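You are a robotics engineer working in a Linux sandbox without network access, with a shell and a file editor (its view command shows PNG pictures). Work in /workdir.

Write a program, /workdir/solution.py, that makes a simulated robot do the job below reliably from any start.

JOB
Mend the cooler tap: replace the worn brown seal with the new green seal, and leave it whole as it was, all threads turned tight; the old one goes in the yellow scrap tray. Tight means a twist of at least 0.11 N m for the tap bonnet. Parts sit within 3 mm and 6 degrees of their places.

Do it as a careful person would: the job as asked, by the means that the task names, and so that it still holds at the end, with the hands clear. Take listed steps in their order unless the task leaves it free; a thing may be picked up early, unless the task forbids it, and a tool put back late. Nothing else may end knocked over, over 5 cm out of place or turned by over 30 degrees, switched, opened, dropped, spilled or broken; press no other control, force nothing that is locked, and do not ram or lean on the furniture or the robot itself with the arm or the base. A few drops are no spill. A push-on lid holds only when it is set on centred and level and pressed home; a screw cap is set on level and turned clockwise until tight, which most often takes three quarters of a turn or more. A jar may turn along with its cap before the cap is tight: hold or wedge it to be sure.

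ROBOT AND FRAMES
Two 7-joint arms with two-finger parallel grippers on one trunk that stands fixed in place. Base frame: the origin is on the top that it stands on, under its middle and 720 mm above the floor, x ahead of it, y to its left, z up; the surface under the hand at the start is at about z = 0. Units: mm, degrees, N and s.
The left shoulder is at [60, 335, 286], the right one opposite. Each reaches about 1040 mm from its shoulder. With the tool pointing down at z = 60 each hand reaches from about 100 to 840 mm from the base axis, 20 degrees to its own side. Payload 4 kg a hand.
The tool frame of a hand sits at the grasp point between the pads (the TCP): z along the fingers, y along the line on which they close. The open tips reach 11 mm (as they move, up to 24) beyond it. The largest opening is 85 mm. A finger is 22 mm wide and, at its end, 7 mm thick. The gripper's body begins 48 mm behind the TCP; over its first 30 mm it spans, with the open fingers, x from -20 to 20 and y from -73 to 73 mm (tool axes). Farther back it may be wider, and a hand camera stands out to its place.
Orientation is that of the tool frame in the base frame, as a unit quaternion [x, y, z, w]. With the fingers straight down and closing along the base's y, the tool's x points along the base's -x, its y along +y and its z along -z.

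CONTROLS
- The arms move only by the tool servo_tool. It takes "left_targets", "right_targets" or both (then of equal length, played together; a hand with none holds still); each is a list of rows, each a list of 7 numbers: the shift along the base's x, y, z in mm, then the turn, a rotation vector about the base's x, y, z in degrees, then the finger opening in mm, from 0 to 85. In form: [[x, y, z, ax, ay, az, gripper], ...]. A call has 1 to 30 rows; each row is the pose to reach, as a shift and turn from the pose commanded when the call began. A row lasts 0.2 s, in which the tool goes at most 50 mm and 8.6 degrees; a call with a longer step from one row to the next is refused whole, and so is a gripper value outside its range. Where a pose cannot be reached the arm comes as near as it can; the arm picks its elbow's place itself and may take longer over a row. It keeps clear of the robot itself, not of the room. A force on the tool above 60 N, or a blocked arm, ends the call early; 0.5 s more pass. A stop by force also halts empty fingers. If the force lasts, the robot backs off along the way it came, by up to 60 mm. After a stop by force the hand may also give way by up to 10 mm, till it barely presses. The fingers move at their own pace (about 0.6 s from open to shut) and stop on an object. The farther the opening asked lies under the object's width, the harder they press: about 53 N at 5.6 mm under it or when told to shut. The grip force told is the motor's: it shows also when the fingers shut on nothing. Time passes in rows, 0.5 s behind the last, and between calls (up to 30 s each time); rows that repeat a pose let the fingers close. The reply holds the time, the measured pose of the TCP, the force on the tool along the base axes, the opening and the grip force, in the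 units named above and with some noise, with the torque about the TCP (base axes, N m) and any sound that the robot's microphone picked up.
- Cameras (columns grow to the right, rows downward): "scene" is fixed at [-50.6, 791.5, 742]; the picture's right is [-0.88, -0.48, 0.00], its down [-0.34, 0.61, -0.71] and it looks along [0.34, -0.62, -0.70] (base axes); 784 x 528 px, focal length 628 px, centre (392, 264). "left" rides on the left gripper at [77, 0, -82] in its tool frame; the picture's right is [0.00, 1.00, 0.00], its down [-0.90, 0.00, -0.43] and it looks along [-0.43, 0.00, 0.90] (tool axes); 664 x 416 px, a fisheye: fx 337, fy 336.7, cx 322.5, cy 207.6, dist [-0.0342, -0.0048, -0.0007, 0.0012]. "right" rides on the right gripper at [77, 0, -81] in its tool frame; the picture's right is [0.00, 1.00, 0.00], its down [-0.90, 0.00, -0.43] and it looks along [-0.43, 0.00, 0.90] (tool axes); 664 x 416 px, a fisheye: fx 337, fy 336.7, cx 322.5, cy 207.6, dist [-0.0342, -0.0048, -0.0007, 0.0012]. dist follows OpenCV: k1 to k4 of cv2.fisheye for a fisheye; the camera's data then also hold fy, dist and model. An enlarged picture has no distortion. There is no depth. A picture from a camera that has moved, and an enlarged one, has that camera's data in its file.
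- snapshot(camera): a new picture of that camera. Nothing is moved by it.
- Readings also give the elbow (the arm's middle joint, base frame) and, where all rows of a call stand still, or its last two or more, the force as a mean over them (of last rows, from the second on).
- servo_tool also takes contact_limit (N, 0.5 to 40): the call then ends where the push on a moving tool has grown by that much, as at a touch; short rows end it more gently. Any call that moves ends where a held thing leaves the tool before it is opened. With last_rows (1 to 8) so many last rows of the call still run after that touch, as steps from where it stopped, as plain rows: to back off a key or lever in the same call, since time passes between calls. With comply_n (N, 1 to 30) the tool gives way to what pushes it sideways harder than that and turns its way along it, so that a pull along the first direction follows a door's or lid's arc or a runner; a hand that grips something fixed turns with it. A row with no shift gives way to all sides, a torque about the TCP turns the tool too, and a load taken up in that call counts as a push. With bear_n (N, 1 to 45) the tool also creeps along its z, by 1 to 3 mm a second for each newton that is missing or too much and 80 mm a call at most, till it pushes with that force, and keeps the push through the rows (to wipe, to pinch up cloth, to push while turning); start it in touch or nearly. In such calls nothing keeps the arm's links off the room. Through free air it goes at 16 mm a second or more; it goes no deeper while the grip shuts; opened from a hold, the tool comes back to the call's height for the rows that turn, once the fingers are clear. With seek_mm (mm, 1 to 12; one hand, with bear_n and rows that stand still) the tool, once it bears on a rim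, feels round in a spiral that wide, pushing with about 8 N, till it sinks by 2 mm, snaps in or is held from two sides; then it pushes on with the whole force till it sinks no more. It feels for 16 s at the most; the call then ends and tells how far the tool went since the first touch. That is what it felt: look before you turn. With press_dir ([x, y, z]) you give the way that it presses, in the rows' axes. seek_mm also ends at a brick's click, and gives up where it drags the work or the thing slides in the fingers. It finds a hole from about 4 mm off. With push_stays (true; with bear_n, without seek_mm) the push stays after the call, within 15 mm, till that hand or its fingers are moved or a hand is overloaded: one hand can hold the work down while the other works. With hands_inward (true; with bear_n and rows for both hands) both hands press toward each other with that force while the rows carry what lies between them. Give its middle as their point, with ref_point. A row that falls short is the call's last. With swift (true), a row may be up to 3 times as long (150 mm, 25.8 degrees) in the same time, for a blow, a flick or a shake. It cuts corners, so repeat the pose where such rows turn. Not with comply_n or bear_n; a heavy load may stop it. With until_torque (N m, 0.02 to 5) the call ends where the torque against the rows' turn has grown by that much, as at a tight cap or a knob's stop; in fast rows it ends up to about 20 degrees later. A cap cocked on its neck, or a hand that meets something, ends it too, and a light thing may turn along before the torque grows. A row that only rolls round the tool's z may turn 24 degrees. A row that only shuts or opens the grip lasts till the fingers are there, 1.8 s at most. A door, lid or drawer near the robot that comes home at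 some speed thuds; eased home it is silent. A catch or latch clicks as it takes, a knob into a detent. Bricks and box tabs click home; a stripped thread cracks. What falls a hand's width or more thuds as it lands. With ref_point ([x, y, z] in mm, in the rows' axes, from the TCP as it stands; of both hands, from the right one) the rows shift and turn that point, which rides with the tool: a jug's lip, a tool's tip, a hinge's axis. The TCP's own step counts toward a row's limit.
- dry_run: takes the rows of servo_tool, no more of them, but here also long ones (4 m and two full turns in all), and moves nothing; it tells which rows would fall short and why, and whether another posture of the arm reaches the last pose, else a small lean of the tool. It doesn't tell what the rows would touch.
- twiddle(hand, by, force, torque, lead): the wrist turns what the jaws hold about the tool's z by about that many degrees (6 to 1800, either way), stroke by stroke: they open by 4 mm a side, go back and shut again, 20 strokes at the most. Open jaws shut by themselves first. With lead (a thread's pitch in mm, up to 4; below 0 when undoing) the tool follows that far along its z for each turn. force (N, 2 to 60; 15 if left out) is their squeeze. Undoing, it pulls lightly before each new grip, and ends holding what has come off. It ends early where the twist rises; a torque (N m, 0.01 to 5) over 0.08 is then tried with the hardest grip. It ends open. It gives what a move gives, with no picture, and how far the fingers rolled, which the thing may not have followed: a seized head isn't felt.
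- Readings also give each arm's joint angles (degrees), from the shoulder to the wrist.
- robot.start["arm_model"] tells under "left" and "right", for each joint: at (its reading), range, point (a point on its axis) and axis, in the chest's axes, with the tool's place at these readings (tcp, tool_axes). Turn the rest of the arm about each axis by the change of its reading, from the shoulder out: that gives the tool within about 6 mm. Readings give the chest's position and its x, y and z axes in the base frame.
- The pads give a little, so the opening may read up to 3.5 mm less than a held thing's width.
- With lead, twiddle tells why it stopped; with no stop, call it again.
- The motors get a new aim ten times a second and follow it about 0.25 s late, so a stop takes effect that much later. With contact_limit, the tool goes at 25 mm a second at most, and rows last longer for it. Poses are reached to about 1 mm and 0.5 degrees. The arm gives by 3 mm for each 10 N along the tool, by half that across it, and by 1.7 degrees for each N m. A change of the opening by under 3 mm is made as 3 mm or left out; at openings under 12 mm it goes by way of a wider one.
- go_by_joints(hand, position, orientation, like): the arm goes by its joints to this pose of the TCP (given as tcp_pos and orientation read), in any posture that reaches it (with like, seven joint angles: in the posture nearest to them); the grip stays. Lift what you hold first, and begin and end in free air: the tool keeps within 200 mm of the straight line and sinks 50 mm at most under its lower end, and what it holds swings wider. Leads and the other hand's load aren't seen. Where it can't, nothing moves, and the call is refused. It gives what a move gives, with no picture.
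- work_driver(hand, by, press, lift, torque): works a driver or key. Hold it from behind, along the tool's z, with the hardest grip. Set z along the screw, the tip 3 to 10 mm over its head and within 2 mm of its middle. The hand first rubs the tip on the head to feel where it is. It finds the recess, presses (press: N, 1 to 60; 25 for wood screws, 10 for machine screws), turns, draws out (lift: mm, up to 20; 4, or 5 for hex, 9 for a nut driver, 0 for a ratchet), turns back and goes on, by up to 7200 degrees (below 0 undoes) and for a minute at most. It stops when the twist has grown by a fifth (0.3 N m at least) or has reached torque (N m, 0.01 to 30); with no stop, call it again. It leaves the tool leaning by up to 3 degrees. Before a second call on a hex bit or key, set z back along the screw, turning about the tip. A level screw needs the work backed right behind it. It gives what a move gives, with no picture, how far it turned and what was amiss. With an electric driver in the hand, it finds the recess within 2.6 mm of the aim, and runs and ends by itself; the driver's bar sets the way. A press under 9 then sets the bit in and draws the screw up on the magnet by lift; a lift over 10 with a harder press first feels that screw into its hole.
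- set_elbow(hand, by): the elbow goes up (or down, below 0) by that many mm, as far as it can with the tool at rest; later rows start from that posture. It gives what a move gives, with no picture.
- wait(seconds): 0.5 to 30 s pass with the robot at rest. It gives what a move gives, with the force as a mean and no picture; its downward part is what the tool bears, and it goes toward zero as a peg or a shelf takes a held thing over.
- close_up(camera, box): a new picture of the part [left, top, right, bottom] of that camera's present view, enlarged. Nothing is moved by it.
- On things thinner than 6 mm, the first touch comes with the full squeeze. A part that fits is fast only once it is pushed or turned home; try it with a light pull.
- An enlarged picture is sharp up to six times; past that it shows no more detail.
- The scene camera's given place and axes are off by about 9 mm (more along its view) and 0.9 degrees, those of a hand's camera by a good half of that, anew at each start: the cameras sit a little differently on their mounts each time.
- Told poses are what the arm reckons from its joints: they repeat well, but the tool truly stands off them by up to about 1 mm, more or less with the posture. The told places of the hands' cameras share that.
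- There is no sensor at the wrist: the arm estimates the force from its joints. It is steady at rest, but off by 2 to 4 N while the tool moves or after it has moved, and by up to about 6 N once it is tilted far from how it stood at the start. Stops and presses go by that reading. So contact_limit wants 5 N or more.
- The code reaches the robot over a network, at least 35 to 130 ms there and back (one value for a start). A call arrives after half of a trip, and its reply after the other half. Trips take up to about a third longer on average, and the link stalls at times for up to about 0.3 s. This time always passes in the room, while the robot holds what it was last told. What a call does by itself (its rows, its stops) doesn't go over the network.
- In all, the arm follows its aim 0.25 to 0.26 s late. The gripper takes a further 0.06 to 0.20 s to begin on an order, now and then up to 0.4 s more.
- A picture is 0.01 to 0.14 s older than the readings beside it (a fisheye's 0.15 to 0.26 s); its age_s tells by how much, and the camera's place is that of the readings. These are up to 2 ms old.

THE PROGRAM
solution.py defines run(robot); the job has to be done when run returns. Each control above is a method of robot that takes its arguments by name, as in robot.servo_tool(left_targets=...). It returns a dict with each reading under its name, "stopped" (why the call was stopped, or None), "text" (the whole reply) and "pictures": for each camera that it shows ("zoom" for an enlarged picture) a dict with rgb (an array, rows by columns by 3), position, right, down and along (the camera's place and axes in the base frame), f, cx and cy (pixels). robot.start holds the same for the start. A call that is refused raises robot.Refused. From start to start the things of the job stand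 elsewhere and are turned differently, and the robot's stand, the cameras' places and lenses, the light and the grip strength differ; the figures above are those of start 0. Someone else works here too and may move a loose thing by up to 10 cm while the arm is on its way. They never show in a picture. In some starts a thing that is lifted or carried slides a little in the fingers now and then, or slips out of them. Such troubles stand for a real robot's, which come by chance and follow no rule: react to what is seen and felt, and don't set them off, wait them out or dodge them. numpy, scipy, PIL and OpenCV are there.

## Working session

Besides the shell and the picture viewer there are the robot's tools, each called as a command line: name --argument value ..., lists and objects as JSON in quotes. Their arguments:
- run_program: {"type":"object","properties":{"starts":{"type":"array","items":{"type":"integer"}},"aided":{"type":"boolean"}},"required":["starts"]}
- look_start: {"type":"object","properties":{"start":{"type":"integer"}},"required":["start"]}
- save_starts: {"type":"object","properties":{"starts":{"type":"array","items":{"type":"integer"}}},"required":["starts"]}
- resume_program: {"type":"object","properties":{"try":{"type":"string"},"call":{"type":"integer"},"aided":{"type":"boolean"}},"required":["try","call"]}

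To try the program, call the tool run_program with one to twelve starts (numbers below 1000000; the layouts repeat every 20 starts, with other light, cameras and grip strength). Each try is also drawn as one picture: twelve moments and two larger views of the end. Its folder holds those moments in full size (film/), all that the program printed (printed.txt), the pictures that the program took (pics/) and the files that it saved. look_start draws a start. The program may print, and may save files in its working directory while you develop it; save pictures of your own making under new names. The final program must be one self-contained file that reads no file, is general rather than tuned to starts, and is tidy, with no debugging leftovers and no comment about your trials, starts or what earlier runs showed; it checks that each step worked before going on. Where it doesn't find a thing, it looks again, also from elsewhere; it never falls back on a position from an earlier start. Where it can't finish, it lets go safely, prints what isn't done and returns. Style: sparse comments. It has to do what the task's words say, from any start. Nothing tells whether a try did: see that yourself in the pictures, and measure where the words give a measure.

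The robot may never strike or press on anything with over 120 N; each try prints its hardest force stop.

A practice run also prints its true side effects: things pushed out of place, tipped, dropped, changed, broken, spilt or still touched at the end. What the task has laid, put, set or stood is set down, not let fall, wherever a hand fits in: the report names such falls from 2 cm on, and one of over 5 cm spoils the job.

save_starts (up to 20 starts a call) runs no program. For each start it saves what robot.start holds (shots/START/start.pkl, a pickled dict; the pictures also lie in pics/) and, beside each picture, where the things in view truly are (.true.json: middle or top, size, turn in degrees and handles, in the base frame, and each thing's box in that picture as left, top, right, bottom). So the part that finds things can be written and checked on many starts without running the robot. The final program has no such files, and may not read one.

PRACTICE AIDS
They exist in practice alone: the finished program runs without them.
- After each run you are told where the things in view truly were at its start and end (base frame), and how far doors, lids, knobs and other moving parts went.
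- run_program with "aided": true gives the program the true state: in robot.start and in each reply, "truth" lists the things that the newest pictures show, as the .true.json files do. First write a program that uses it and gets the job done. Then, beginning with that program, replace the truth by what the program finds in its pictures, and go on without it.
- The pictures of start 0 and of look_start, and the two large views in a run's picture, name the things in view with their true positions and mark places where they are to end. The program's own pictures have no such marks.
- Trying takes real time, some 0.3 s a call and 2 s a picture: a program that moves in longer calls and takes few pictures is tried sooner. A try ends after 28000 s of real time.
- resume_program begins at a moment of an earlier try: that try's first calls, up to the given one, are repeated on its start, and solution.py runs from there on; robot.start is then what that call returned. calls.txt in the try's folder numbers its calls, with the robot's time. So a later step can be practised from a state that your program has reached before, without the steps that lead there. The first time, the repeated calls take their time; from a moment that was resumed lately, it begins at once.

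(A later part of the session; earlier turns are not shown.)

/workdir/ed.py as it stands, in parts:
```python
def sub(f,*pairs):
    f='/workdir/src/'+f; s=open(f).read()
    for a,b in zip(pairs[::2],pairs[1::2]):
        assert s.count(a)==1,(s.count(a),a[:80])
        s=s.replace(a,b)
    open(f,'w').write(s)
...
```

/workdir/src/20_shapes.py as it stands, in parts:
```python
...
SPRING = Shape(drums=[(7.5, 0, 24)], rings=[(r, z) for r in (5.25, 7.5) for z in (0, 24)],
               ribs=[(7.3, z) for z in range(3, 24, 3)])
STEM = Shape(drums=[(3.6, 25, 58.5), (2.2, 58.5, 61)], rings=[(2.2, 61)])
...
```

```bash
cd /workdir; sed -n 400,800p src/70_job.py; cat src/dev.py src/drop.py
```

```text
        for _, arm, grip in self.plans(arms, grips, spots)[:6]:
            self.use(arm)
            arm.opening = grip.opening
            if self.room.travel(arm, grip.pose.hover(), then=[grip.pose.backed(NEARBY), grip.pose]):
                break
        else:
            return False
        part = grip.part
        part.failed.append(grip.pose)
        self.sight(grip, 15)
        if arm.go(grip.pose.hover(), grip.pose.backed(NEARBY), step=5, contact_limit=15):
            raise Trouble(f"the hand met something over the {part.name}")
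        self.sight(grip, 5)
        arm.settle(grip.pose.backed(NEARBY))
        self.close_on(grip)
        self.hold(grip, arm.pose)
        arm.go(grip.pose.raised(10), grip.pose.raised(10).backed(NEARBY), grip.pose.hover(), step=25)
        self.check_held()
        part.failed.pop()
        return True

    def sight(self, grip, reach):
        """Look at the part again and aim the grip anew."""
        part, before = grip.part, grip.part.body
        part.last_seen = before.world(part.middle)
        self.still()
        part.body = body = self.track(part, self.arm.snapshot(), reach)
        if body is None:
            raise Trouble(f"the {part.name} is not as it was")
        spin, old = part.spin(before, body), grip.pose
        grip.pose = Pose(body.world(part.middle) + turn(spin * UP) @ (old.p - part.last_seen), old.yaw + spin, old.tilt)
        if not grip.pose.near(old, 2, 3) \
                and self.room.access(self.arm, [grip.pose], grip.opening, [body], tight=grip.tight)[0] == np.inf:
            raise Trouble(f"the {part.name} needs another grip")

    def lower(self, pose, beyond):
        """Go down to the pose, or a little beyond, until a touch; gives how far above it that came."""
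        arm = self.arm
        arm.go(pose.raised(-beyond), step=2.5, contact_limit=7)
        return arm.pose.p[2] - pose.p[2]

    def let_go(self, body, on_tap=False):
        grip = self.held
        self.check_held()
        self.held = None
        grip.part.body, grip.part.on_tap, grip.part.fell = body, on_tap, False
        self.arm.grip(grip.opening)

    def set_down(self, spots, check=True):
        """Rest the held part on one of the spots; False if none can be reached."""
        arm, grip = self.arm, self.held
        options = self.placings(arm, grip, spots)
        for _, spot, pose in (self.foresee(grip, options, spots) if check and options else options)[:12]:
            if self.room.travel(arm, pose.hover(), then=[pose], grip=grip):
                break
        else:
            return False
        self.room.taken.append(spot)
        if check and not self.is_bare(spot):
            raise Trouble(f"the place for the {grip.part.name} is not free")
        arm.go(pose.raised(18))
        if not -11 < self.lower(pose, 12) < 12:
            raise Trouble(f"the {grip.part.name} does not meet the table where it should")
        self.let_go(grip.body(pose))
        arm.go(arm.pose.backed(NEARBY), pose.hover(), step=25)
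        self.room.taken.pop()
        return True

    def is_bare(self, spot):
        self.still()
        view = self.arm.snapshot()
        disc = grid(np.arange(-45, 46, 3), np.arange(-45, 46, 3), [0])[:, :, 0] + spot
        seen = view.shows(disc) & (apart(disc, spot) < 45) & ~self.held.body(self.arm.pose).hides(disc, view.p, -5)
        return (view.sample(view.mask("table"), disc)[seen] < 0.5).sum() < 30

    def put_aside(self, near=None):
        grip, spots = self.held, self.room.spots(self.worker, near=near)
        if not self.set_down(spots):
            grip.tilt = grip.pose.tilt
            if not self.set_down(spots):
                raise GiveUp(f"there is no room to put the {grip.part.name} down")

    def take_off(self, part):
        """Lift a part off the tap."""
        if part is self.bonnet:
            return self.unscrew()
        arm = self.worker
        arm.opening = part.opening
        pose = self.over_tap(part).raised(part.body.p[2] - part.seat)
        if part is self.paddle:
            pose = Pose(pose.p, pose.yaw + wrap(2 * (heading(part.body.R[:, 0]) - pose.yaw)) / 2)
            arm.go(pose.at(HOVER_Z))
        grip = Grip(part, part.body, pose, part.width)
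        self.close_on(grip)
        self.hold(grip, arm.pose)
        arm.nudge(12, step=3)
        arm.go(arm.pose.at(HOVER_Z), step=15)
        self.check_held()

    def fetch(self, part):
        """Get the part upright into the working hand, shifting or righting it first if need be."""
        for _ in range(7):
            if part.body is None:
                self.search(part)
            if part.on_tap:
                self.take_off(part)
                self.put_aside()
            elif part.body.upright and self.pick([self.worker], part.plain_grips(part.body, [0])):
                return
            else:
                self.shift(part)
                part.lose()
        raise Trouble(f"the {part.name} could not be righted")

    def pick_anyhow(self, part):
        """Take up a part that lies badly, if possible so that it is righted in setting it down."""
        body, spots = part.body, self.room.spots(self.worker, [part.body])
        return not body.upright and self.pick(self.arms, part.righting_grips(body, RIGHTING_TILTS), spots) \
            or self.pick(self.arms, part.plain_grips(body, TILTS), spots) \
            or self.pick(self.arms, part.tight_grips(body, TILTS), spots)

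    def shift(self, part, near=None):
        """Move a part that lies badly to a free place."""
        if not self.pick_anyhow(part):
            part.lose()
            raise Trouble(f"the {part.name} lies where no hand can take it")
        self.put_aside(near)

    def insert(self, part, rest=0.0):
        """Lower the held part onto the tap until it rests so far above its seat."""
        arm, grip = self.arm, self.held
        pose = self.over_tap(part)
        pose = grip.placing(self.room.stand.p + (part.seat + rest) * UP, pose.yaw)
        if part is self.paddle:
            pose = grip.placing(self.seated(part).p, pose.yaw + wrap(heading(self.room.stand.R[:, 0])
                                                                     - heading(grip.body(pose).R[:, 0])))
        entry = 64 if part.shape is SEAL else 101
        above = pose.raised(entry - part.seat - rest + 8)
        arm.go(above.at(max(above.p[2], HOVER_Z)))
        arm.go(above, step=5, contact_limit=10)
        arm.settle(above)
        high = self.lower(pose, 8)
        if high > 9 or part is self.bonnet:
            arm.play([np.zeros(6)] * 5, bear_n=8, seek_mm=4)
            high = arm.pose.p[2] - pose.p[2]
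        if high > 9:
            raise Trouble(f"the {part.name} does not go onto the tap")
        return pose

    def confirm(self, part, within=3.0):
        """Draw the open hand up and see that the part sits in its seat."""
        self.arm.go(self.arm.pose.at(HOVER_Z), step=20)
        self.over_tap(part)
        part.body = self.on_axis(part)
        part.on_tap = part.body is not None
        part.last_seen = self.room.stand.p
        if not part.on_tap or part.body.p[2] > part.seat + within:
            raise Trouble(f"the {part.name} is not in its seat")

    def strokes(self):
        """The widest range of rolls, up to 240 degrees, that the hand can turn through on the bonnet."""
        arm, rolls = self.arm, np.arange(-130, 131, 10)
        point = self.room.stand.p + 82 * UP
        costs = self.room.cost(arm, [arm.rolled(point, roll) for roll in rolls], 56, self.tap_bodies())
        runs = [(min(j - i, 24), -costs[i:j + 1].max(), i, j) for i in range(len(rolls)) for j in range(i + 4, len(rolls))
                if j - i <= 24 and np.isfinite(costs[i:j + 1]).all()]
        if not runs:
            raise GiveUp("there is no room to turn the bonnet")
        _, _, i, j = max(runs)
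        return float(rolls[i]), float(rolls[j])

    def regrip(self, roll):
        """Open the hand, roll it round the bonnet and grip again."""
        arm, part = self.arm, self.bonnet
        arm.grip(54)
        arm.nudge(0, roll - arm.roll(arm.pose), swing=20)
        arm.go(arm.rolled(at_height(self.room.stand.p, part.body.p[2] + part.grip), roll))
        if abs(arm.grip(0) - part.width) > 3.5:
            raise Trouble("the fingers missed the bonnet")

    def stroke(self, by, **options):
        """Turn the bonnet, following its thread; True if the twist stopped it."""
        arm, part = self.arm, self.bonnet
        before, rise = arm.roll(arm.pose), max(PITCH * by / 360, part.seat - part.body.p[2])
        stopped = arm.nudge(rise, by, **options)
        part.body.p[2] = min(part.body.p[2] + rise * (arm.roll(arm.pose) - before) / by, part.seat + THREAD)
        return stopped

    def twist(self):
        """Turn the gripped bonnet on by small steps and let go; gives the twist that it withstood."""
        def bear(roll):
            self.arm.play([(0, 0, 0, 0, 0, roll)] * 5)
            return float(self.arm.read("torque")[2])

        rest = held = bear(0)
        for _ in range(7):
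            if held - rest < 3 * TIGHT:
                held = bear(-2)
        self.arm.grip(54)
        return held - bear(0)

    # ------------------------------------------------------------ the steps

    def remove(self, part):
        if part.body is None:
            self.search(part)
        if part.on_tap:
            self.arm.opening = part.opening
            self.over_tap(part)
            if part is self.spring:
                self.measure_axis(RIM, 0, [part.body, self.old_seal.body])
            elif part.home is None:
                if part is self.paddle:
                    self.measure_axis(HEAD, 0, spins=[UP])
                else:
                    self.measure_axis(BONNET, part.seat, [self.old_seal.body])
                part.home = self.room.stand
            self.take_off(part)
            self.put_aside()
        elif part.body.bottom > 2:
            self.shift(part)
            self.search(part)

    def unscrew(self):
        arm, part = self.arm, self.bonnet
        arm.opening = part.opening
        self.over_tap(part)
        first, last = self.strokes()
        pose = arm.rolled(part.body.world(part.grip * UP), first)
        arm.go(pose.at(HOVER_Z))
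        self.close_on(Grip(part, part.body, pose, part.width))
        for _ in range(int(2200 / (last - first))):
            self.stroke(last - first, swing=20)
            if part.body.p[2] > part.seat + THREAD - 2:
                pose = arm.pose
                if not arm.nudge(6, contact_limit=7):
                    self.hold(Grip(part, part.body, pose, part.width), pose)
                    arm.go(arm.pose.at(HOVER_Z), step=15)
                    self.check_held()
                    return
                arm.go(pose)
            self.regrip(first)
        raise Trouble("the bonnet does not come off")

    def in_tray(self, part):
        return self.room.tray is not None and self.room.tray.shape is TRAY and part.body is not None and not part.on_tap \
            and (np.abs(self.room.tray.local(part.body.world(part.middle))[:2]) < [52, 37]).all()

    def scrap(self):
        part = self.old_seal
        for _ in range(6):
            if part.body is None:
                self.search(part)
            if part.on_tap:
                self.arm.opening = part.opening
                self.over_tap(part)
                self.measure_axis(RIM, 0, [part.body])
                self.take_off(part)
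            else:
                self.find_tray()
                if self.in_tray(part) and (not part.fell or len(part.failed) > 2):
                    return
                if not self.pick(self.arms, part.plain_grips(part.body, TILTS), self.tray_spot()):
                    if not self.in_tray(part):
                        self.shift(part, (self.room.stand.p + self.room.tray.p) / 2)
                        part.lose()
                        continue
                    if not self.pick_anyhow(part):
                        return
            self.find_tray()
            if not self.set_down(self.tray_spot(), check=False):
                self.put_aside((self.room.stand.p + self.room.tray.p) / 2)
                continue
            part.last_seen = part.body.world(part.middle)
            part.body = self.track(part, self.find_tray(), 15)
            if self.in_tray(part):
                return
        raise GiveUp("the worn seal cannot be brought to the tray")

    def tray_spot(self):
        return [(0, self.room.tray.p + 4 * UP)]

    def install(self, part):
        self.fetch(part)
        self.insert(part)
        self.let_go(self.seated(part), True)
        self.confirm(part)

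    def screw_on(self):
        arm, part = self.worker, self.bonnet
        self.fetch(part)
        self.insert(part, THREAD)
        first, last = self.strokes()
        start = arm.roll(arm.pose)
        arm.nudge(0, min(first - start, -30), bear_n=6, until_torque=0.7)
        self.let_go(self.seated(part, THREAD + PITCH * (arm.roll(arm.pose) - start) / 360), True)
        for count in range(int(1500 / (last - first)) + 8):
            self.regrip(last - 4 * (count % 4))
            stopped = self.stroke(first - arm.roll(arm.pose), swing=10, until_torque=0.35)
            if stopped or part.body.p[2] < part.seat + 0.1:
                self.regrip(max(arm.roll(arm.pose), first + 20))
                twist = self.twist()
                if twist > TIGHT + TWIST_DOUBT:
                    self.confirm(part)
                    print(f"the bonnet withstands {twist:.2f} N m")
                    return
        raise Trouble("the bonnet does not get tight")

    def press_paddle(self):
        arm, part = self.worker, self.paddle
        self.fetch(part)
        self.insert(part)
        clicked = "snap" in str(arm.reading.get("heard"))
        for depth, push in ((18, {"contact_limit": 30}), (18, {"contact_limit": 40}), (8, {"bear_n": 45})):
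            if not clicked:
                arm.nudge(-depth, step=1.5, **push)
                clicked = "snap" in str(arm.reading.get("heard"))
        self.let_go(self.seated(part), True)
        self.confirm(part, 2.0)
        if abs(wrap(heading(part.body.R[:, 0]) - heading(self.room.stand.R[:, 0]))) > 3.5:
            raise Trouble("the paddle points the wrong way")
        if not clicked:
            raise Trouble("the paddle did not click home")

    def recover(self, trouble):
        """Get the hand free and empty after a step that went wrong."""
        arm = self.arm
        if arm is None:
            return
        if self.held is not None and (isinstance(trouble, Dropped) or not self.holding()):
            self.held.part.last_seen, self.held.part.fell = arm.pose.p, True
            arm.opening, self.held = self.held.opening, None
            arm.call("wait", seconds=2.0)
        if self.held is None:
            arm.grip(max(arm.opening, float(arm.read("grip_width")) + 14) if arm.read("grip_width") < 70 else 85)
        pose = arm.pose
        if pose.p[2] < HOVER_Z - 20:
            with contextlib.suppress(OutOfReach):
                arm.go(pose.backed(NEARBY), pose.hover(), step=15)
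        if isinstance(trouble, OutOfReach):
            arm.unwind()
        if self.held is not None:
            self.put_aside()

    def attempt(self, step):
        trouble = None
        for _ in range(14):
            try:
                if trouble is not None:
                    self.recover(trouble)
                return step()
            except (Trouble, self.robot.Refused) as error:
                trouble = error
                print(f"{error}; trying again")
        raise GiveUp(str(trouble))

    def stop_safely(self):
        try:
            if self.held is not None:
                self.lower(self.arm.pose.at(20), 0)
                self.held = None
            if self.arm is not None:
                self.recover(None)
                self.withdraw()
        except (Trouble, GiveUp, self.robot.Refused) as error:
            print(f"the hand could not be drawn back: {error}")

    def run(self):
        steps = [("find the tap", self.survey),
                 ("pull the paddle", lambda: self.remove(self.paddle)),
                 ("unscrew the bonnet", lambda: self.remove(self.bonnet)),
                 ("take the spring out", lambda: self.remove(self.spring)),
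                 ("scrap the worn seal", self.scrap),
                 ("put the new seal in", lambda: self.install(self.new_seal)),
                 ("put the spring in", lambda: self.install(self.spring)),
                 ("screw the bonnet tight", self.screw_on),
                 ("press the paddle on", self.press_paddle)]
        for done, (name, step) in enumerate(steps):
            try:
                self.attempt(step)
            except GiveUp as reason:
                print(f"Stopped: {reason}. Not done: {', '.join(name for name, _ in steps[done:])}.")
                break
            print(f"done: {name}")
        self.stop_safely()


def run(robot):
    Job(robot).run()
# ---- development only: logging against the truth
import pickle, time, traceback, sys, zlib
np.set_printoptions(suppress=True, precision=1, linewidth=200)
NAMES = {'paddle': 'blue tap paddle', 'bonnet': 'tap bonnet', 'spring': 'tap spring', 'worn seal': 'worn brown seal', 'new seal': 'new green seal'}
class D: t = 0; T = {}; log = []; job = None; rel = None; held = None; calls = 0; trace = []; drop = 0; salt = 0; most = 3; rng = None; due = None
def say(*a): print(f'[{D.t:5.0f} #{D.calls}]', *a)
def where(name):
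    t = D.T.get(name); return t and f"{name} {t['centre']} tilt {t['tilt']} yaw {t['yaw']}"
class Spy:
    def __init__(s, r): s.r = r; s.start = r.start; s.Refused = r.Refused; s.note(r.start)
    def note(s, r):
        D.t = r.get('time', D.t); j = D.job
        held = NAMES[j.held.part.name] if j and j.held else None
        if held != D.held:
            D.rel = None; D.held = held; D.due = None
            if held and D.most > 0 and D.rng.uniform() < D.drop: D.due = int(D.rng.integers(5, 32))
        for t in r.get('truth', []):
            if 'centre' not in t or t['name'] == 'thing': continue
            o = D.T.get(t['name']); D.T[t['name']] = t
            if t['name'] == held:
                h = j.arm.name
                if h + '_tcp_pos' not in r: continue
                R = Rotation.from_quat(r[h + '_orientation']).as_matrix()
                rel = np.r_[(np.array(t['centre']) - r[h + '_tcp_pos']) @ R, t['tilt'] if abs(j.held.tilt - j.held.pose.tilt) < 5 else 0]
                if D.rel is None: D.rel = rel
                elif np.abs(rel - D.rel).max() > 2.6 and abs(j.held.pose.tilt) < 5: say('SLID', held, D.rel, rel, 'at', r[h + '_tcp_pos']); D.rel = rel
            elif o and np.abs(np.array(o['centre']) - t['centre']).max() > 12: say('MOVED', t['name'], o['centre'], t['centre'], 'tilt', t['tilt'], 'yaw', t['yaw'])
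    def __getattr__(s, k):
        def f(**a):
            h = a.get('hand') or ('left' if 'left_targets' in a else 'right'); fake = False
            if k == 'servo_tool' and D.due is not None and D.job.held and len(a) == 1 and a[h + '_targets'][-1][6] == 0:
                rows = a[h + '_targets']
                if D.due < len(rows):
                    rows = rows[:D.due + 2]
                    for row in rows[D.due:]: row[6] = D.job.held.opening
                    a = {h + '_targets': rows}; fake = True; D.due = None; D.most -= 1
                else: D.due -= len(rows)
            try: r = getattr(s.r, k)(**a)
            except s.Refused as e: say('REFUSED', k, e); raise
            D.calls += 1
            if k == 'dry_run':
                for q in r:
                    if 'fall short' in q: say('dry', str(r[q])[:200])
                return r
            if fake: r = dict(r, stopped='PROVOKED: the held thing left the tool'); D.rel = None
            s.note(r)
            if h + '_tcp_pos' in r and k != 'snapshot':
                D.trace.append(f"#{D.calls} t{D.t:.0f} {sys._getframe(3).f_code.co_name}/{sys._getframe(4).f_code.co_name} {k} {h} {r[h + '_tcp_pos']} F{r[h + '_ft_force']} T{r[h + '_torque']} w{r[h + '_grip_width']} j{np.round(r[h + '_joint angles']).astype(int)} | " + ' '.join(f"{n[:3]}{D.T[m]['centre']}/{D.T[m]['tilt']}" for n, m in NAMES.items() if m in D.T) + ' ' + str(r['stopped'] or '')[:60])
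            if k in ('servo_tool', 'go_by_joints') and (r['stopped'] or r.get('heard') or 'out of reach' in r['text'] or k == 'go_by_joints'):
                say(k, {q: v for q, v in a.items() if q in ('contact_limit', 'until_torque', 'seek_mm')}, h, r[h + '_tcp_pos'], 'F', r[h + '_ft_force'], 'Tz', r[h + '_torque'][2], 'w', r[h + '_grip_width'], np.round(r[h + '_joint angles']).astype(int), (r['stopped'] or '')[:200].replace('the force on the tool changed by as much as was asked', 'TOUCH').split('; the')[0], r.get('heard', ''), 'OOR' * ('out of reach' in r['text']))
            return r
        return f
_fit = fit
def sname(sh): return [k for k, v in globals().items() if v is sh][0]
def pack(v):
    if not hasattr(v, 'packed'): v.packed = dict(jpg=cv2.imencode('.jpg', (v.rgb - 3).astype(np.uint8), [1, 97])[1], cam=dict(p=v.p, R=v.R, focal=v.focal, centre=v.centre, dist=v.dist, grey=v.grey), hand=v.hand and (v.hand.p, v.hand.R, float(D.job.arm.read('grip_width'))))
    return v.packed
def fit(views, guesses, reach, slides=LEVEL, spins=(), others=(), colour=None):
    t = time.process_time(); body, score = _fit(views, guesses, reach, slides, spins, others, colour)
    shape = sname(body.shape); fr = sys._getframe(1)
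    while fr.f_code.co_name.startswith('<'): fr = fr.f_back
    part = fr.f_locals.get('part'); fn = fr.f_code.co_name
    if shape == 'TAP': return body, score
    name = NAMES[part.name] if part else {'TRAY': 'yellow scrap tray'}.get(shape, 'tap bonnet')
    tr = D.T.get(name) if shape != 'RIM' else D.T.get('worn brown seal'); hull = body.shape.hull; c = body.world((hull.min(0) + hull.max(0)) / 2 if shape not in ('HEAD', 'STEM') else [0, 0, 69 if shape == 'HEAD' else 30.5])
    if fn != 'candidates' or score > 0.15: say('fit', fn, shape, len(views), len(guesses), 'p', body.p, 'yaw', round(heading(body.R[:, 0]), 1), 'tilt', round(angle_between(body.R[:, 2], UP)), 'score', round(score, 2), f"err {c - tr['centre']} {tr['yaw']} {tr['tilt']}" if tr else '', 'cpu', round(time.process_time() - t, 1), 'log', len(D.log))
    D.log.append(dict(fn=fn, name=name, shape=shape, **pack(views[0]), views=[pack(v) for v in views], guess=[(g.p, g.R) for g in guesses[:150]], n=len(guesses), place=fr.f_locals.get('place'), args=(reach, slides, spins), colour=colour, others=[(sname(o.shape), o.p.copy(), o.R) for o in others], body=(body.p.copy(), body.R), score=score, truth=tr))
    return body, score
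_cal = calibrate
def calibrate(views, centre):
    m = _cal(views, centre); say('calibrate', centre, len(views), None if m is None else np.round(m, 2).tolist(), views[0].grey); return m
def _trace(cls, n):
    f = getattr(cls, n)
    def g(s, *a, **k):
        name = s.held.part.name if s.held else None
        r = f(s, *a, **k); name = name or (s.held.part.name if s.held else a and getattr(a[0], 'name', None))
        say(n, '->', r.p if isinstance(r, Pose) else r, s.arm.name, s.arm.pose.p, round(s.arm.roll(s.arm.pose)), round(s.arm.pose.tilt), 'TIGHT' * bool(s.held and s.held.tight), '|', where(NAMES.get(name)) if name else ''); return r
    setattr(cls, n, g)
for _n in ('pick', 'set_down', 'twist', 'strokes', 'search', 'insert'): _trace(Job, _n)
_bare = Job.is_bare
def _is_bare(s, spot):
    r = _bare(s, spot)
    if not r: say('NOT BARE', spot)
    return r
Job.is_bare = _is_bare
def begin(robot):
    D.rng = np.random.default_rng(zlib.crc32(str(robot.start['left_tcp_pos'] + robot.start['right_tcp_pos']).encode()) + D.salt)
    D.real = time.time(); D.job = Job(Spy(robot)); return D.job
def end():
    pickle.dump(D.log, open('log.pkl', 'wb')); open('trace.txt', 'w').write('\n'.join(D.trace)); say('END real', round(time.time() - D.real), '|', *[where(n) for n in NAMES.values()]); print(' ' * 3000)
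def run(robot):
    try: begin(robot).run()
    except Exception: traceback.print_exc(file=sys.stdout)
    end()
D.drop, D.salt, D.most = 0.45, 1, 3
```

```bash
cd /workdir; cat ex/ev.py ex/mk.py ex/c1.py ex/lg2.py; cat ed.py build.py sh.sh; ls /tmp/set_*.pkl; ls runs | tail -30
```

```text
"""ev.py part fn[,fn] [free] [filter]: rerun logged fits with the present code"""
from lg2 import *
class R: start=pickle.load(open('/workdir/shots/0/start.pkl','rb'))
J=Job(R); N={'blue tap paddle':0,'tap bonnet':1,'tap spring':2,'worn brown seal':3,'new green seal':4}
def floor(O,p): return 4.0 if any(o.shape in(STAND,TRAY) and o.shape.distance(o.local(at_height(p,2)))<0 for o in O) else 0.0
def one(e):
    part=J.parts[N[e['name']]]; V=views(e); O=others(e); t=np.array(e['truth']['centre'],float); t0=time.time()
    if e['fn']=='track':
        place=Body(part.shape,*e['guess'][0]).world(part.middle); b,s=fit(V,part.resting(place,floor(O,place)),e['args'][0],LEVEL,[UP],O,None if part is J.bonnet else part.colour); x=''
    else:
        place=e['place']; b,s=fit(V,part.resting(place,floor(O,place)),22,LEVEL,[UP],O,part.colour); x=''
        if 'single' in sys.argv: x='single '+' '.join(f"{fit([v],part.resting(place,floor(O,place)),22,LEVEL,[],O,part.colour)[1]:.2f}" for v in V)
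        if 'free' in sys.argv and s<1.5*part.sure:
            c,u=fit(V,part.leaning(place+8*UP),26,FREE,FREE,O,part.colour); x=f"free {u:.2f} err {centre(c)-t} tilt {angle_between(c.R[:,2],UP):.0f} gap {c.gap(O):.1f}"
    return apart(place,t)<38,f"{e['id']:10} {e['fn'][:3]} tilt {e['truth']['tilt']:3} z {t[2]:3.0f} old {e['score']:.2f} new {s:.2f} err {centre(b)-t} tilt {angle_between(b.R[:,2],UP):.0f} gap {b.gap(O):.1f} {x} {time.time()-t0:.0f}s",s
if __name__=='__main__':
    from multiprocessing import Pool
    S=[e for e in pickle.load(open(f'/tmp/set_{sys.argv[1]}.pkl','rb')) if e['fn'] in sys.argv[2]]
    ids=[a for a in sys.argv[3:] if a[0].isdigit()]
    if ids: S=[e for e in S if any(e['id'].startswith(i) if i[-1]==':' else e['id']==i for i in ids)]
    res=Pool(2).map(one,S,1)
    for true in(True,False):
        L=[r for r in res if r[0]==true]
        if not L: continue
        print('TRUE' if true else 'FALSE',len(L),np.percentile([r[2] for r in L],[0,10,50,90,100]).round(2).tolist())
        for r in sorted(L,key=lambda r:r[2] if true else -r[2])[:int(__import__('os').environ.get('N',10))]: print('  ',r[1])
"""collect logged fits of one part into /tmp/set_<name>.pkl"""
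from lg2 import *
S={}
for d in sorted(glob.glob('/workdir/runs/0[2-9][0-9]_*')):
    run=d.split('/')[-1]
    if int(run[:3])<28 or not glob.glob(d+'/log.pkl'): continue
    last=None
    for i,e in enumerate(log(run)):
        if e['fn'] in('track','inspect','candidates','on_axis') and e['views'][0] is not last and e['truth']:
            last=e['views'][0]; S.setdefault(e['name'].split()[-1],[]).append(dict(e,id=f'{run[1:3]}_{run[9:]}:{i}'))
for k,v in S.items(): pickle.dump(v,open(f'/tmp/set_{k}.pkl','wb')); print(k,{f:sum(e['fn']==f for e in v) for f in('track','inspect','candidates','on_axis')})
from lg2 import *
class R: start=pickle.load(open('/workdir/shots/0/start.pkl','rb'))
N={'blue tap paddle':0,'tap bonnet':1,'tap spring':2,'worn brown seal':3,'new green seal':4}
def one(run):
    out=[]; last=None; n=0
    for i,e in enumerate(log(run)):
        if e['fn']!='candidates' or e['views'][0] is last or e['hand'] is None: continue
        last=e['views'][0]; v=views(e)[0]; O=others(e); j=Job(R); part=j.parts[N[e['name']]]
        t=np.array(e['truth']['centre'],float)
        if not v.shows(t[None],O)[0]: continue
        n+=1
        if n>9: break
        j.room.stand=[o for o in O if o.shape is STAND][0]; j.room.tray=([o for o in O if o.shape is TRAY]+[None])[0]
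        j.room.fences=[o for o in O if o.shape in(BINS,WALL)]; j.room.screens=lambda *a:O
        mid=v.hit(np.array([330.,230.])); t0=time.time()
        C=sorted(j.candidates(part,v,mid),key=lambda c:-c[0])
        good=[k for k,c in enumerate(C) if apart(c[1],t)<32]
        out.append(f"{run} {i} {part.name} tilt {e['truth']['tilt']} z {t[2]} off {apart(mid,t):.0f} rank {good[:1]} true {[round(C[k][0],2) for k in good[:1]]} false {[round(c[0],2) for k,c in enumerate(C) if k not in good][:3]} {time.time()-t0:.0f}s")
    return out
if __name__=='__main__':
    from multiprocessing import Pool
    for o in Pool(2).imap(one,[d.split('/')[-1] for p in sys.argv[1:] for d in sorted(glob.glob(f'/workdir/runs/{p}*'))]): print('\n'.join(o),flush=True)
from lg import *
def v2(p):
    c=p['cam']; pic=dict(rgb=cv2.imdecode(p['jpg'],1),position=c['p'],right=c['R'][:,0],down=c['R'][:,1],along=c['R'][:,2],f=c['focal'][0],fy=c['focal'][1],cx=c['centre'][0]+.5,cy=c['centre'][1]+.5,dist=c['dist'],model='fisheye' if c['dist'] is not None else None)
    return View(pic,grey=c['grey'],hand=p['hand'] and Body(hand_shape(p['hand'][2]),*p['hand'][:2]))
def views(e): return [v2(p) for p in e['views']]
def centre(b): h=b.shape.hull; return b.world((h.min(0)+h.max(0))/2)
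def body(e): return Body(getattr(core,e['shape']),*e['body'])
if __name__=='__main__':
    ims=[]
    for a in sys.argv[1:]:
        run,idx=a.split(':')
        for i in map(int,idx.split(',')):
            e=log(run)[i]; b=body(e)
            for v in views(e): ims.append(draw(v,[b],others(e),f"{run} {i} {e['fn']} {e['shape']} {e['score']:.2f}",size=400,crop=(centre(b),55) if e['fn']!='candidates' else None))
    sheet(ims,3 if len(ims)%3==0 and len(ims)<10 else 4)
def sub(f,*pairs):
    f='/workdir/src/'+f; s=open(f).read()
    for a,b in zip(pairs[::2],pairs[1::2]):
        assert s.count(a)==1,(s.count(a),a[:80])
        s=s.replace(a,b)
    open(f,'w').write(s)
def func(f,name,new):
    """replace a def (method or function) by name"""
    import re
    f='/workdir/src/'+f; s=open(f).read()
    m=list(re.finditer(r'^( *)def '+name+r'\(',s,re.M)); assert len(m)==1,(name,len(m)); m=m[0]
    e=re.compile(r'\n+(?= {0,%d}[^ \n])'%len(m.group(1))).search(s,m.end())
    end=e.start() if e else len(s.rstrip('\n'))
    if new: s=s[:m.start()]+new.strip('\n')+s[end:]
    else: s=s[:m.start()]+s[e.end():]
    open(f,'w').write(s)
import glob,sys
parts=[open(f).read().strip('\n') for f in sorted(glob.glob('/workdir/src/[0-9]*.py'))]
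open('/workdir/core.py','w').write('\n\n\n'.join(parts)+'\n')
if len(sys.argv)>1:
    extra=[] if sys.argv[1]=='final' else [open(f'/workdir/src/{n}.py').read() for n in sys.argv[1:]]
    open('/workdir/solution.py','w').write('\n\n\n'.join(parts+extra)+'\n')
#!/bin/bash
# sh.sh RUN : short story of each start
for d in /workdir/runs/$1_*; do echo "== $(basename $d) $(grep -c '^done' $d/printed.txt) done; $(grep END $d/printed.txt)"; grep -E "SLID|MOVED|PROVOKED|trying again|Stopped|Traceback|Error|REFUSED|NOT BARE|OOR|dry|could not|blocked" $d/printed.txt | cut -c1-${2:-200} | head -${3:-8}; done
/tmp/set_bonnet.pkl
/tmp/set_paddle.pkl
/tmp/set_seal.pkl
/tmp/set_spring.pkl
027_start206
027_start207
027_start208
027_start209
027_start210
027_start211
028_start34
028_start40
028_start41
028_start42
028_start43
028_start44
028_start45
028_start46
028_start47
028_start48
028_start49
028_start50
029_start40
029_start42
029_start46
029_start49
029_start50
029_start51
029_start52
029_start53
029_start54
029_start55
029_start56
029_start57
```

```bash
cd /workdir; cat > /tmp/e1.py <<'E'
from ed import *
sub('20_shapes.py','ribs=[(7.3, z) for z in range(3, 24, 3)])','ribs=[(7.3, z) for z in np.arange(1.5, 24, 1.5)])')
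E
PYTHONPATH=. python3 /tmp/e1.py; python3 build.py; cd ex; N=14 timeout 560 python3 ev.py spring inspect free
```

```text
TRUE 8 [0.28, 0.3, 0.42, 0.48, 0.5]
   29_52:433  ins tilt  90 z   7 old 0.01 new 0.28 err [1.  2.3 4.5] tilt 90 gap 4.0 free 0.32 err [ 0.9  0.4 -1.6] tilt 97 gap -3.5 30s
   29_53:42   ins tilt  90 z   7 old 0.02 new 0.31 err [ 0.8 -0.   0.5] tilt 90 gap 0.0  2s
   29_53:13   ins tilt  90 z   7 old 0.02 new 0.32 err [0.9 0.2 0.5] tilt 90 gap 0.0  2s
   29_42:71   ins tilt  90 z   7 old 0.05 new 0.39 err [-0.3 -0.2  0.5] tilt 90 gap 0.0  2s
   28_44:36   ins tilt   0 z  12 old 0.45 new 0.45 err [ 0.1 -0.4  0. ] tilt 0 gap 0.0  2s
   28_42:90   ins tilt 180 z  12 old 0.46 new 0.46 err [-0.5  0.1  0. ] tilt 0 gap 0.0  2s
   28_45:11   ins tilt   0 z  12 old 0.47 new 0.48 err [ 0.2 -0.1  0. ] tilt 0 gap 0.0  2s
   28_50:38   ins tilt   0 z  12 old 0.50 new 0.50 err [-0.1  0.1  0. ] tilt 0 gap 0.0  2s
FALSE 51 [0.0, 0.0, 0.06, 0.1, 0.24]
   29_52:164  ins tilt  90 z   7 old 0.08 new 0.24 err [345.  221.8   0.5] tilt 90 gap -14.9 free 0.17 err [359.3 223.9  28. ] tilt 88 gap -8.1 12s
   29_52:204  ins tilt  90 z   7 old 0.09 new 0.18 err [101.1   3.7   9. ] tilt 0 gap 0.0 free 0.18 err [101.3   3.8   1.2] tilt 179 gap -4.0 27s
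   29_52:140  ins tilt  90 z   7 old 0.04 new 0.18 err [359.7 224.4   0.5] tilt 90 gap -14.7 free 0.17 err [359.5 222.7   4.2] tilt 18 gap -11.1 16s
   29_42:88   ins tilt  90 z   7 old 0.08 new 0.12 err [-79.2  90.6   9. ] tilt 0 gap 0.0 free 0.14 err [-84.   90.2   2.2] tilt 34 gap -4.9 26s
   29_52:54   ins tilt  90 z   7 old 0.10 new 0.12 err [276.  209.4   0.5] tilt 90 gap -14.9 free 0.06 err [276.9 203.9  18.4] tilt 46 gap -5.8 15s
   29_52:774  ins tilt  90 z   7 old 0.08 new 0.10 err [78.5 -0.2  4.5] tilt 90 gap 0.0 free 0.18 err [77.2  4.6  1.7] tilt 17 gap -5.0 24s
   29_52:732  ins tilt  90 z   7 old 0.05 new 0.10 err [54.   9.4  9. ] tilt 0 gap -0.0 free 0.23 err [53.1  6.3  7.5] tilt 19 gap -1.9 24s
   29_52:130  ins tilt  90 z   7 old 0.07 new 0.09 err [158.  190.2   5. ] tilt 0 gap -14.6 free 0.00 err [158.3 186.8   8.5] tilt 0 gap -13.0 14s
   29_53:51   ins tilt  90 z   7 old 0.03 new 0.09 err [-100.8  267.6    4.5] tilt 90 gap 0.0 free 0.18 err [-82.3 273.7   7.9] tilt 14 gap -1.9 26s
   29_53:82   ins tilt  90 z   7 old 0.06 new 0.09 err [-124.9  268.8    4.5] tilt 90 gap 0.0 free 0.20 err [-127.5  272.3    2.2] tilt 25 gap -4.8 23s
   29_52:278  ins tilt  90 z   7 old 0.13 new 0.09 err [ 50.6 102.1   4.5] tilt 90 gap -3.3 free 0.14 err [ 41.2 104.1  23.5] tilt 98 gap -1.5 19s
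   29_52:501  ins tilt  90 z   7 old 0.15 new 0.09 err [ 49.1 102.9   4.5] tilt 90 gap -2.5 free 0.13 err [ 48.3 102.    3.6] tilt 81 gap -3.3 23s
   28_42:57   ins tilt 180 z  12 old 0.05 new 0.09 err [-199.5  298.7   -0.5] tilt 90 gap 0.0 free 0.19 err [-200.7  302.4   -2.9] tilt 25 gap -4.9 26s
   29_52:221  ins tilt  90 z   7 old 0.06 new 0.09 err [61.4  8.1  9. ] tilt 0 gap 0.0 free 0.21 err [53.9  6.6  6.9] tilt 25 gap -1.9 28s
```

```bash
cd /workdir/ex; python3 lg2.py 029_start40:29 029_start50:27 029_start54:25; for s in 40 50 54; do grep -E "PROVOKED|fit inspect|fit on_axis|search|trying" ../runs/029_start$s/printed.txt | head -14 | cut -c1-230; echo; done
```

```text
[  234 #142] servo_tool {} right [258.3, 79.0, 190.3] F [1.3, 1.2, 0.9] Tz 0.12 w 28.8 [67 26  4 95 -2 59 -2] PROVOKED: the held thing left the tool thud 
a part slipped out of the fingers; trying again
[  259 #167] fit inspect SEAL 3 73 p [258.   77.4   4. ] yaw -5.0 tilt 0 score 0.47 err [ 0.  -0.6 -0.5] -111.0 0 cpu 3.3 log 7
[  259 #167] search -> None right [257.7  77.3 144.2] -94 0  | worn brown seal [258.0, 78.0, 35.0] tilt 0 yaw -111.0
[  377 #249] servo_tool {} left [157.4, 74.8, 149.2] F [-2.1, 0.5, 0.9] Tz 0.04 w 28.8 [ 34  27 -44 117  16  59 -28] PROVOKED: the held thing left the tool thud 
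a part slipped out of the fingers; trying again
[  406 #277] fit inspect SEAL 3 73 p [159.5  92.5   0. ] yaw 5.7 tilt 0 score 0.54 err [-0.5 -0.5 -0.5] 152.0 0 cpu 3.3 log 23
[  406 #277] search -> None left [159.9  92.7 140. ] 97 0  | new green seal [160.0, 93.0, 31.0] tilt 0 yaw 152.0
[  461 #308] servo_tool {} right [238.4, 298.2, 126.0] F [1.2, -0.9, 1.4] Tz 0.06 w 28.8 [ 70  57 -10  49   9  75  -3] PROVOKED: the held thing left the tool  
a part slipped out of the fingers; trying again
[  469 #316] fit on_axis STEM 1 6 p [237.2 298.8  30.5] yaw -179.4 tilt 0 score 0.15 err [ -2.8  -9.2 -25. ] 157.0 20 cpu 0.2 log 28
[  492 #337] fit inspect SEAL 3 240 p [238.6 301.9  71.9] yaw 8.3 tilt 165 score 0.42 err [ -9.2  -5.1 -43.5] 157.0 20 cpu 16.5 log 29

[   87 #53] servo_tool {} left [280.1, 120.6, 45.3] F [0.7, -0.6, 0.4] Tz 0.02 w 42.9 [ 45  29   3 132  -4  19 -54] PROVOKED: the held thing left the tool  
a part slipped out of the fingers; trying again
[  112 #76] fit inspect PADDLE 3 144 p [283.  126.8   0. ] yaw -156.3 tilt 0 score 0.67 err [ 0.   0.4 -0.4] -66.0 0 cpu 5.2 log 4
[  112 #76] search -> None left [263.2 118.6 137.6] -119 0  | blue tap paddle [264.0, 118.0, 10.0] tilt 0 yaw -66.0
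[  265 #162] servo_tool {} left [182.9, -132.5, 150.5] F [0.9, 0.3, 0.8] Tz -0.03 w 28.9 [ 64  33 -16  93  11  55  -9] PROVOKED: the held thing left the tool thud 
a part slipped out of the fingers; trying again
[  293 #188] fit inspect SEAL 3 73 p [ 184.1 -134.8    4. ] yaw 6.7 tilt 0 score 0.58 err [ 0.1  0.2 -0.5] -113.0 0 cpu 3.2 log 11
[  293 #188] search -> None left [ 183.9 -134.3  144.3] 90 0  | worn brown seal [184.0, -135.0, 35.0] tilt 0 yaw -113.0
[  368 #239] servo_tool {} left [287.8, -200.3, 149.9] F [0.1, -1.2, -0.4] Tz 0.16 w 28.9 [69 44  6 71 -4 66 -4] PROVOKED: the held thing left the tool  
a part slipped out of the fingers; trying again
[  376 #247] fit on_axis STEM 1 6 p [ 289.7 -198.6   66.9] yaw 179.4 tilt 0 score 0.14 err [  5.7 -16.6  18.4] 10.0 63 cpu 0.2 log 25
[  399 #270] fit inspect SEAL 3 240 p [ 288.1 -202.3   69.5] yaw 143.1 tilt 171 score 0.34 err [  5.7 -25.  -39.6] 10.0 63 cpu 20.2 log 27
[  453 #305] fit inspect SEAL 3 73 p [ 256.9 -206.6   14.5] yaw -120.7 tilt 90 score 0.0 err [-42.6 -50.8 -64.5] 10.0 63 cpu 2.5 log 32
[  453 #305] fit inspect SEAL 3 240 p [ 288.1 -203.5   66.8] yaw 81.3 tilt 146 score 0.14 err [  1.4 -38.2 -37.6] 10.0 63 cpu 8.6 log 33

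[  304 #207] fit inspect SEAL 3 73 p [161.1 100.    0. ] yaw -6.1 tilt 0 score 0.5 err [ 0.1 -1.  -0.5] -80.0 0 cpu 3.2 log 19
[  304 #207] search -> None right [160.5  99.4 139.5] 118 0  | new green seal [161.0, 101.0, 31.0] tilt 0 yaw -80.0
[  330 #221] servo_tool {} right [237.7, 299.0, 150.1] F [1.2, 0.0, -0.4] Tz 0.2 w 28.9 [73 55 -2 47  2 78  0] PROVOKED: the held thing left the tool  
a part slipped out of the fingers; trying again
[  334 #226] fit on_axis STEM 1 6 p [240.  298.2  34.5] yaw -179.4 tilt 0 score 0.23 err [-0.  -1.8 -8. ] -170.0 5 cpu 0.2 log 24
[  355 #246] fit inspect SEAL 3 240 p [223.9 290.2  56.8] yaw 6.5 tilt 173 score -0.0 err [-18.7 -12.4 -46.4] -170.0 5 cpu 13.5 log 25
```

View /workdir/m0.png

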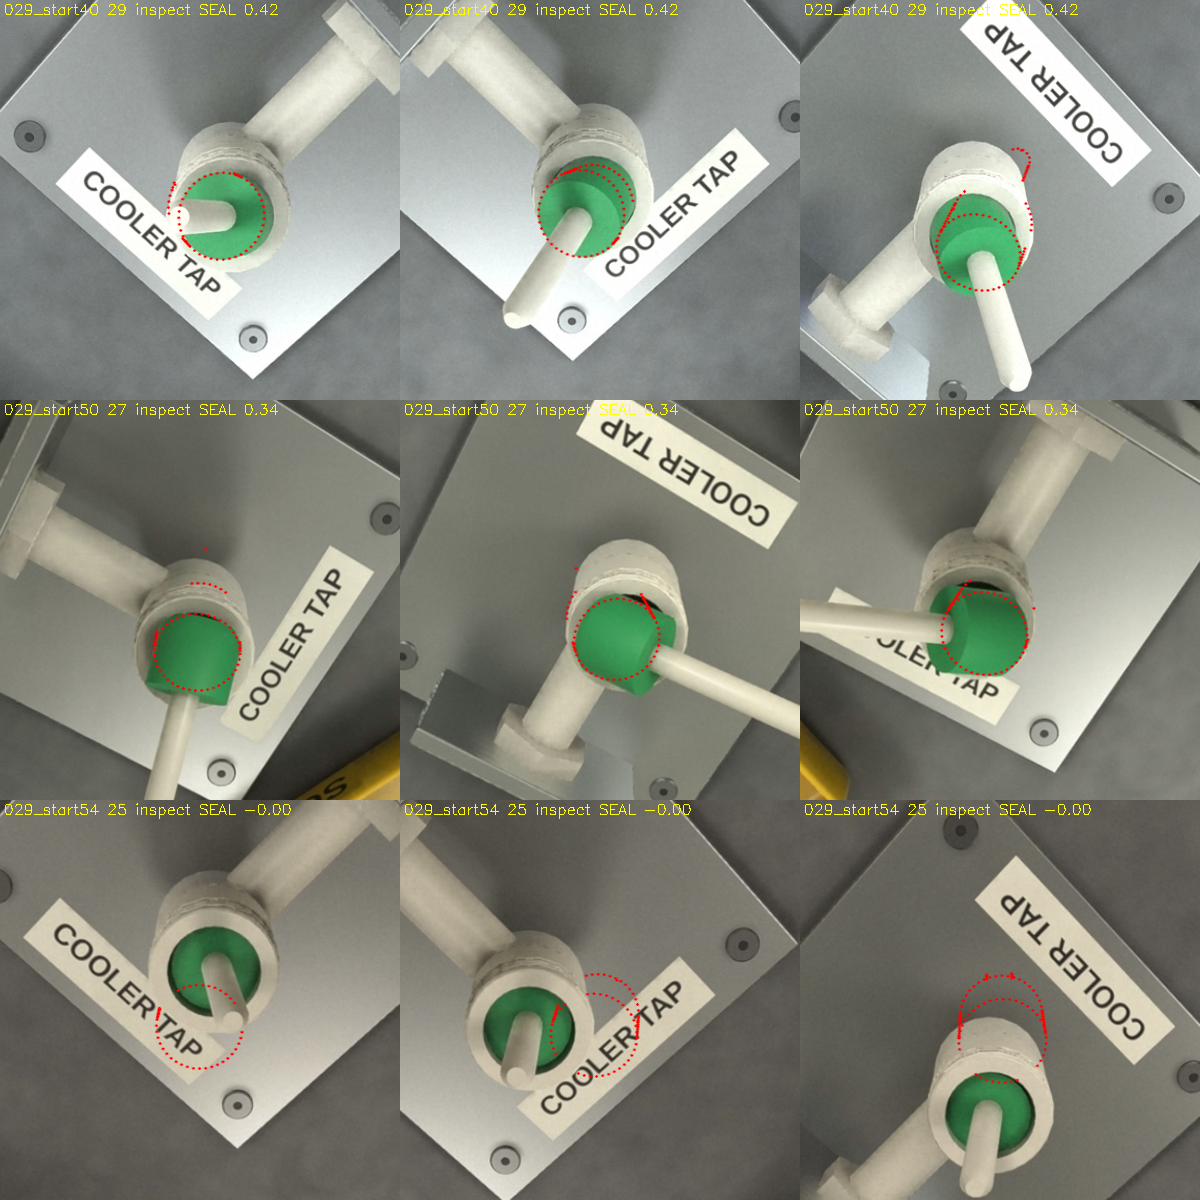

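```bash
cd /workdir; cat ex/lg.py | head -40; ls -la m0.png ex/m0.png
```

```text
import sys,pickle,glob,time; sys.path.insert(0,'/workdir')
import core
from core import *
np.set_printoptions(suppress=True,precision=1,linewidth=200)
_L={}
def log(run):
    if run not in _L: _L.clear(); _L[run]=pickle.load(open(glob.glob(f'/workdir/runs/{run}/log.pkl')[0],'rb'))
    return _L[run]
def view(e):
    c=e['cam']; pic=dict(rgb=cv2.imdecode(e['jpg'],1),position=c['p'],right=c['R'][:,0],down=c['R'][:,1],along=c['R'][:,2],f=c['focal'][0],fy=c['focal'][1],cx=c['centre'][0]+.5,cy=c['centre'][1]+.5,dist=c['dist'],model='fisheye' if c['dist'] is not None else None)
    return View(pic,grey=c['grey'],hand=Body(hand_shape(e['hand'][2]),*e['hand'][:2]))
def others(e): return [Body(getattr(core,n),p,R) for n,p,R in e['others']]
def draw(v,bodies,oth=(),txt='',size=490,col=(0,0,255),crop=None):
    im=(v.rgb-3).astype(np.uint8)[...,::-1].copy()
    if crop is not None:
        c=v.project(np.array(crop[0],float)); h=v.focal[0]*crop[1]/length(crop[0]-v.p); o=c-h; k=size/(2*h)
    else: o=np.zeros(2); k=size/max(v.size)
    im=cv2.warpAffine(im,np.array([[k,0,-k*o[0]],[0,k,-k*o[1]]]),(size,size),flags=cv2.INTER_LINEAR)
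    for b in bodies:
        P=b.world(b.shape.edges(b.local(v.p),1.5)[0]); ok=v.shows(P)
        for q in oth: ok&=~q.hides(P,v.p)
        for u in (v.project(P[ok])-o)*k: cv2.circle(im,tuple(np.round(u*16).astype(int)),12,col,-1,cv2.LINE_AA,4)
    cv2.putText(im,txt,(3,14),0,.5,(0,255,255),1); return im
def sheet(ims,cols=4,out='m0.png'):
    while len(ims)%cols: ims.append(ims[0]*0)
    cv2.imwrite(out,np.vstack([np.hstack(ims[i:i+cols]) for i in range(0,len(ims),cols)]))
if __name__=='__main__':
    ims=[]
    for a in sys.argv[1:]:
        run,idx=a.split(':')
        for i in map(int,idx.split(',')):
            e=log(run)[i]; b=Body(getattr(core,e['shape']),*e['body']); h=b.shape.hull
            ims.append(draw(view(e),[b],others(e),f"{run} {i} {e['fn']} {e['shape']} {e['score']:.2f}",crop=(b.world((h.min(0)+h.max(0))/2),48) if e['shape']!='TRAY' else None))
    sheet(ims)
-rw-r--r-- 1 agent agent 1721489 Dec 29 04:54 ex/m0.png
-rw-r--r-- 1 agent agent 1322734 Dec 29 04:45 m0.png
```

```bash
cd /workdir; sed -i "s#out='m0.png'#out='/workdir/m0.png'#" ex/lg.py; mv ex/m0.png m0.png
```

```text
(no output)
```

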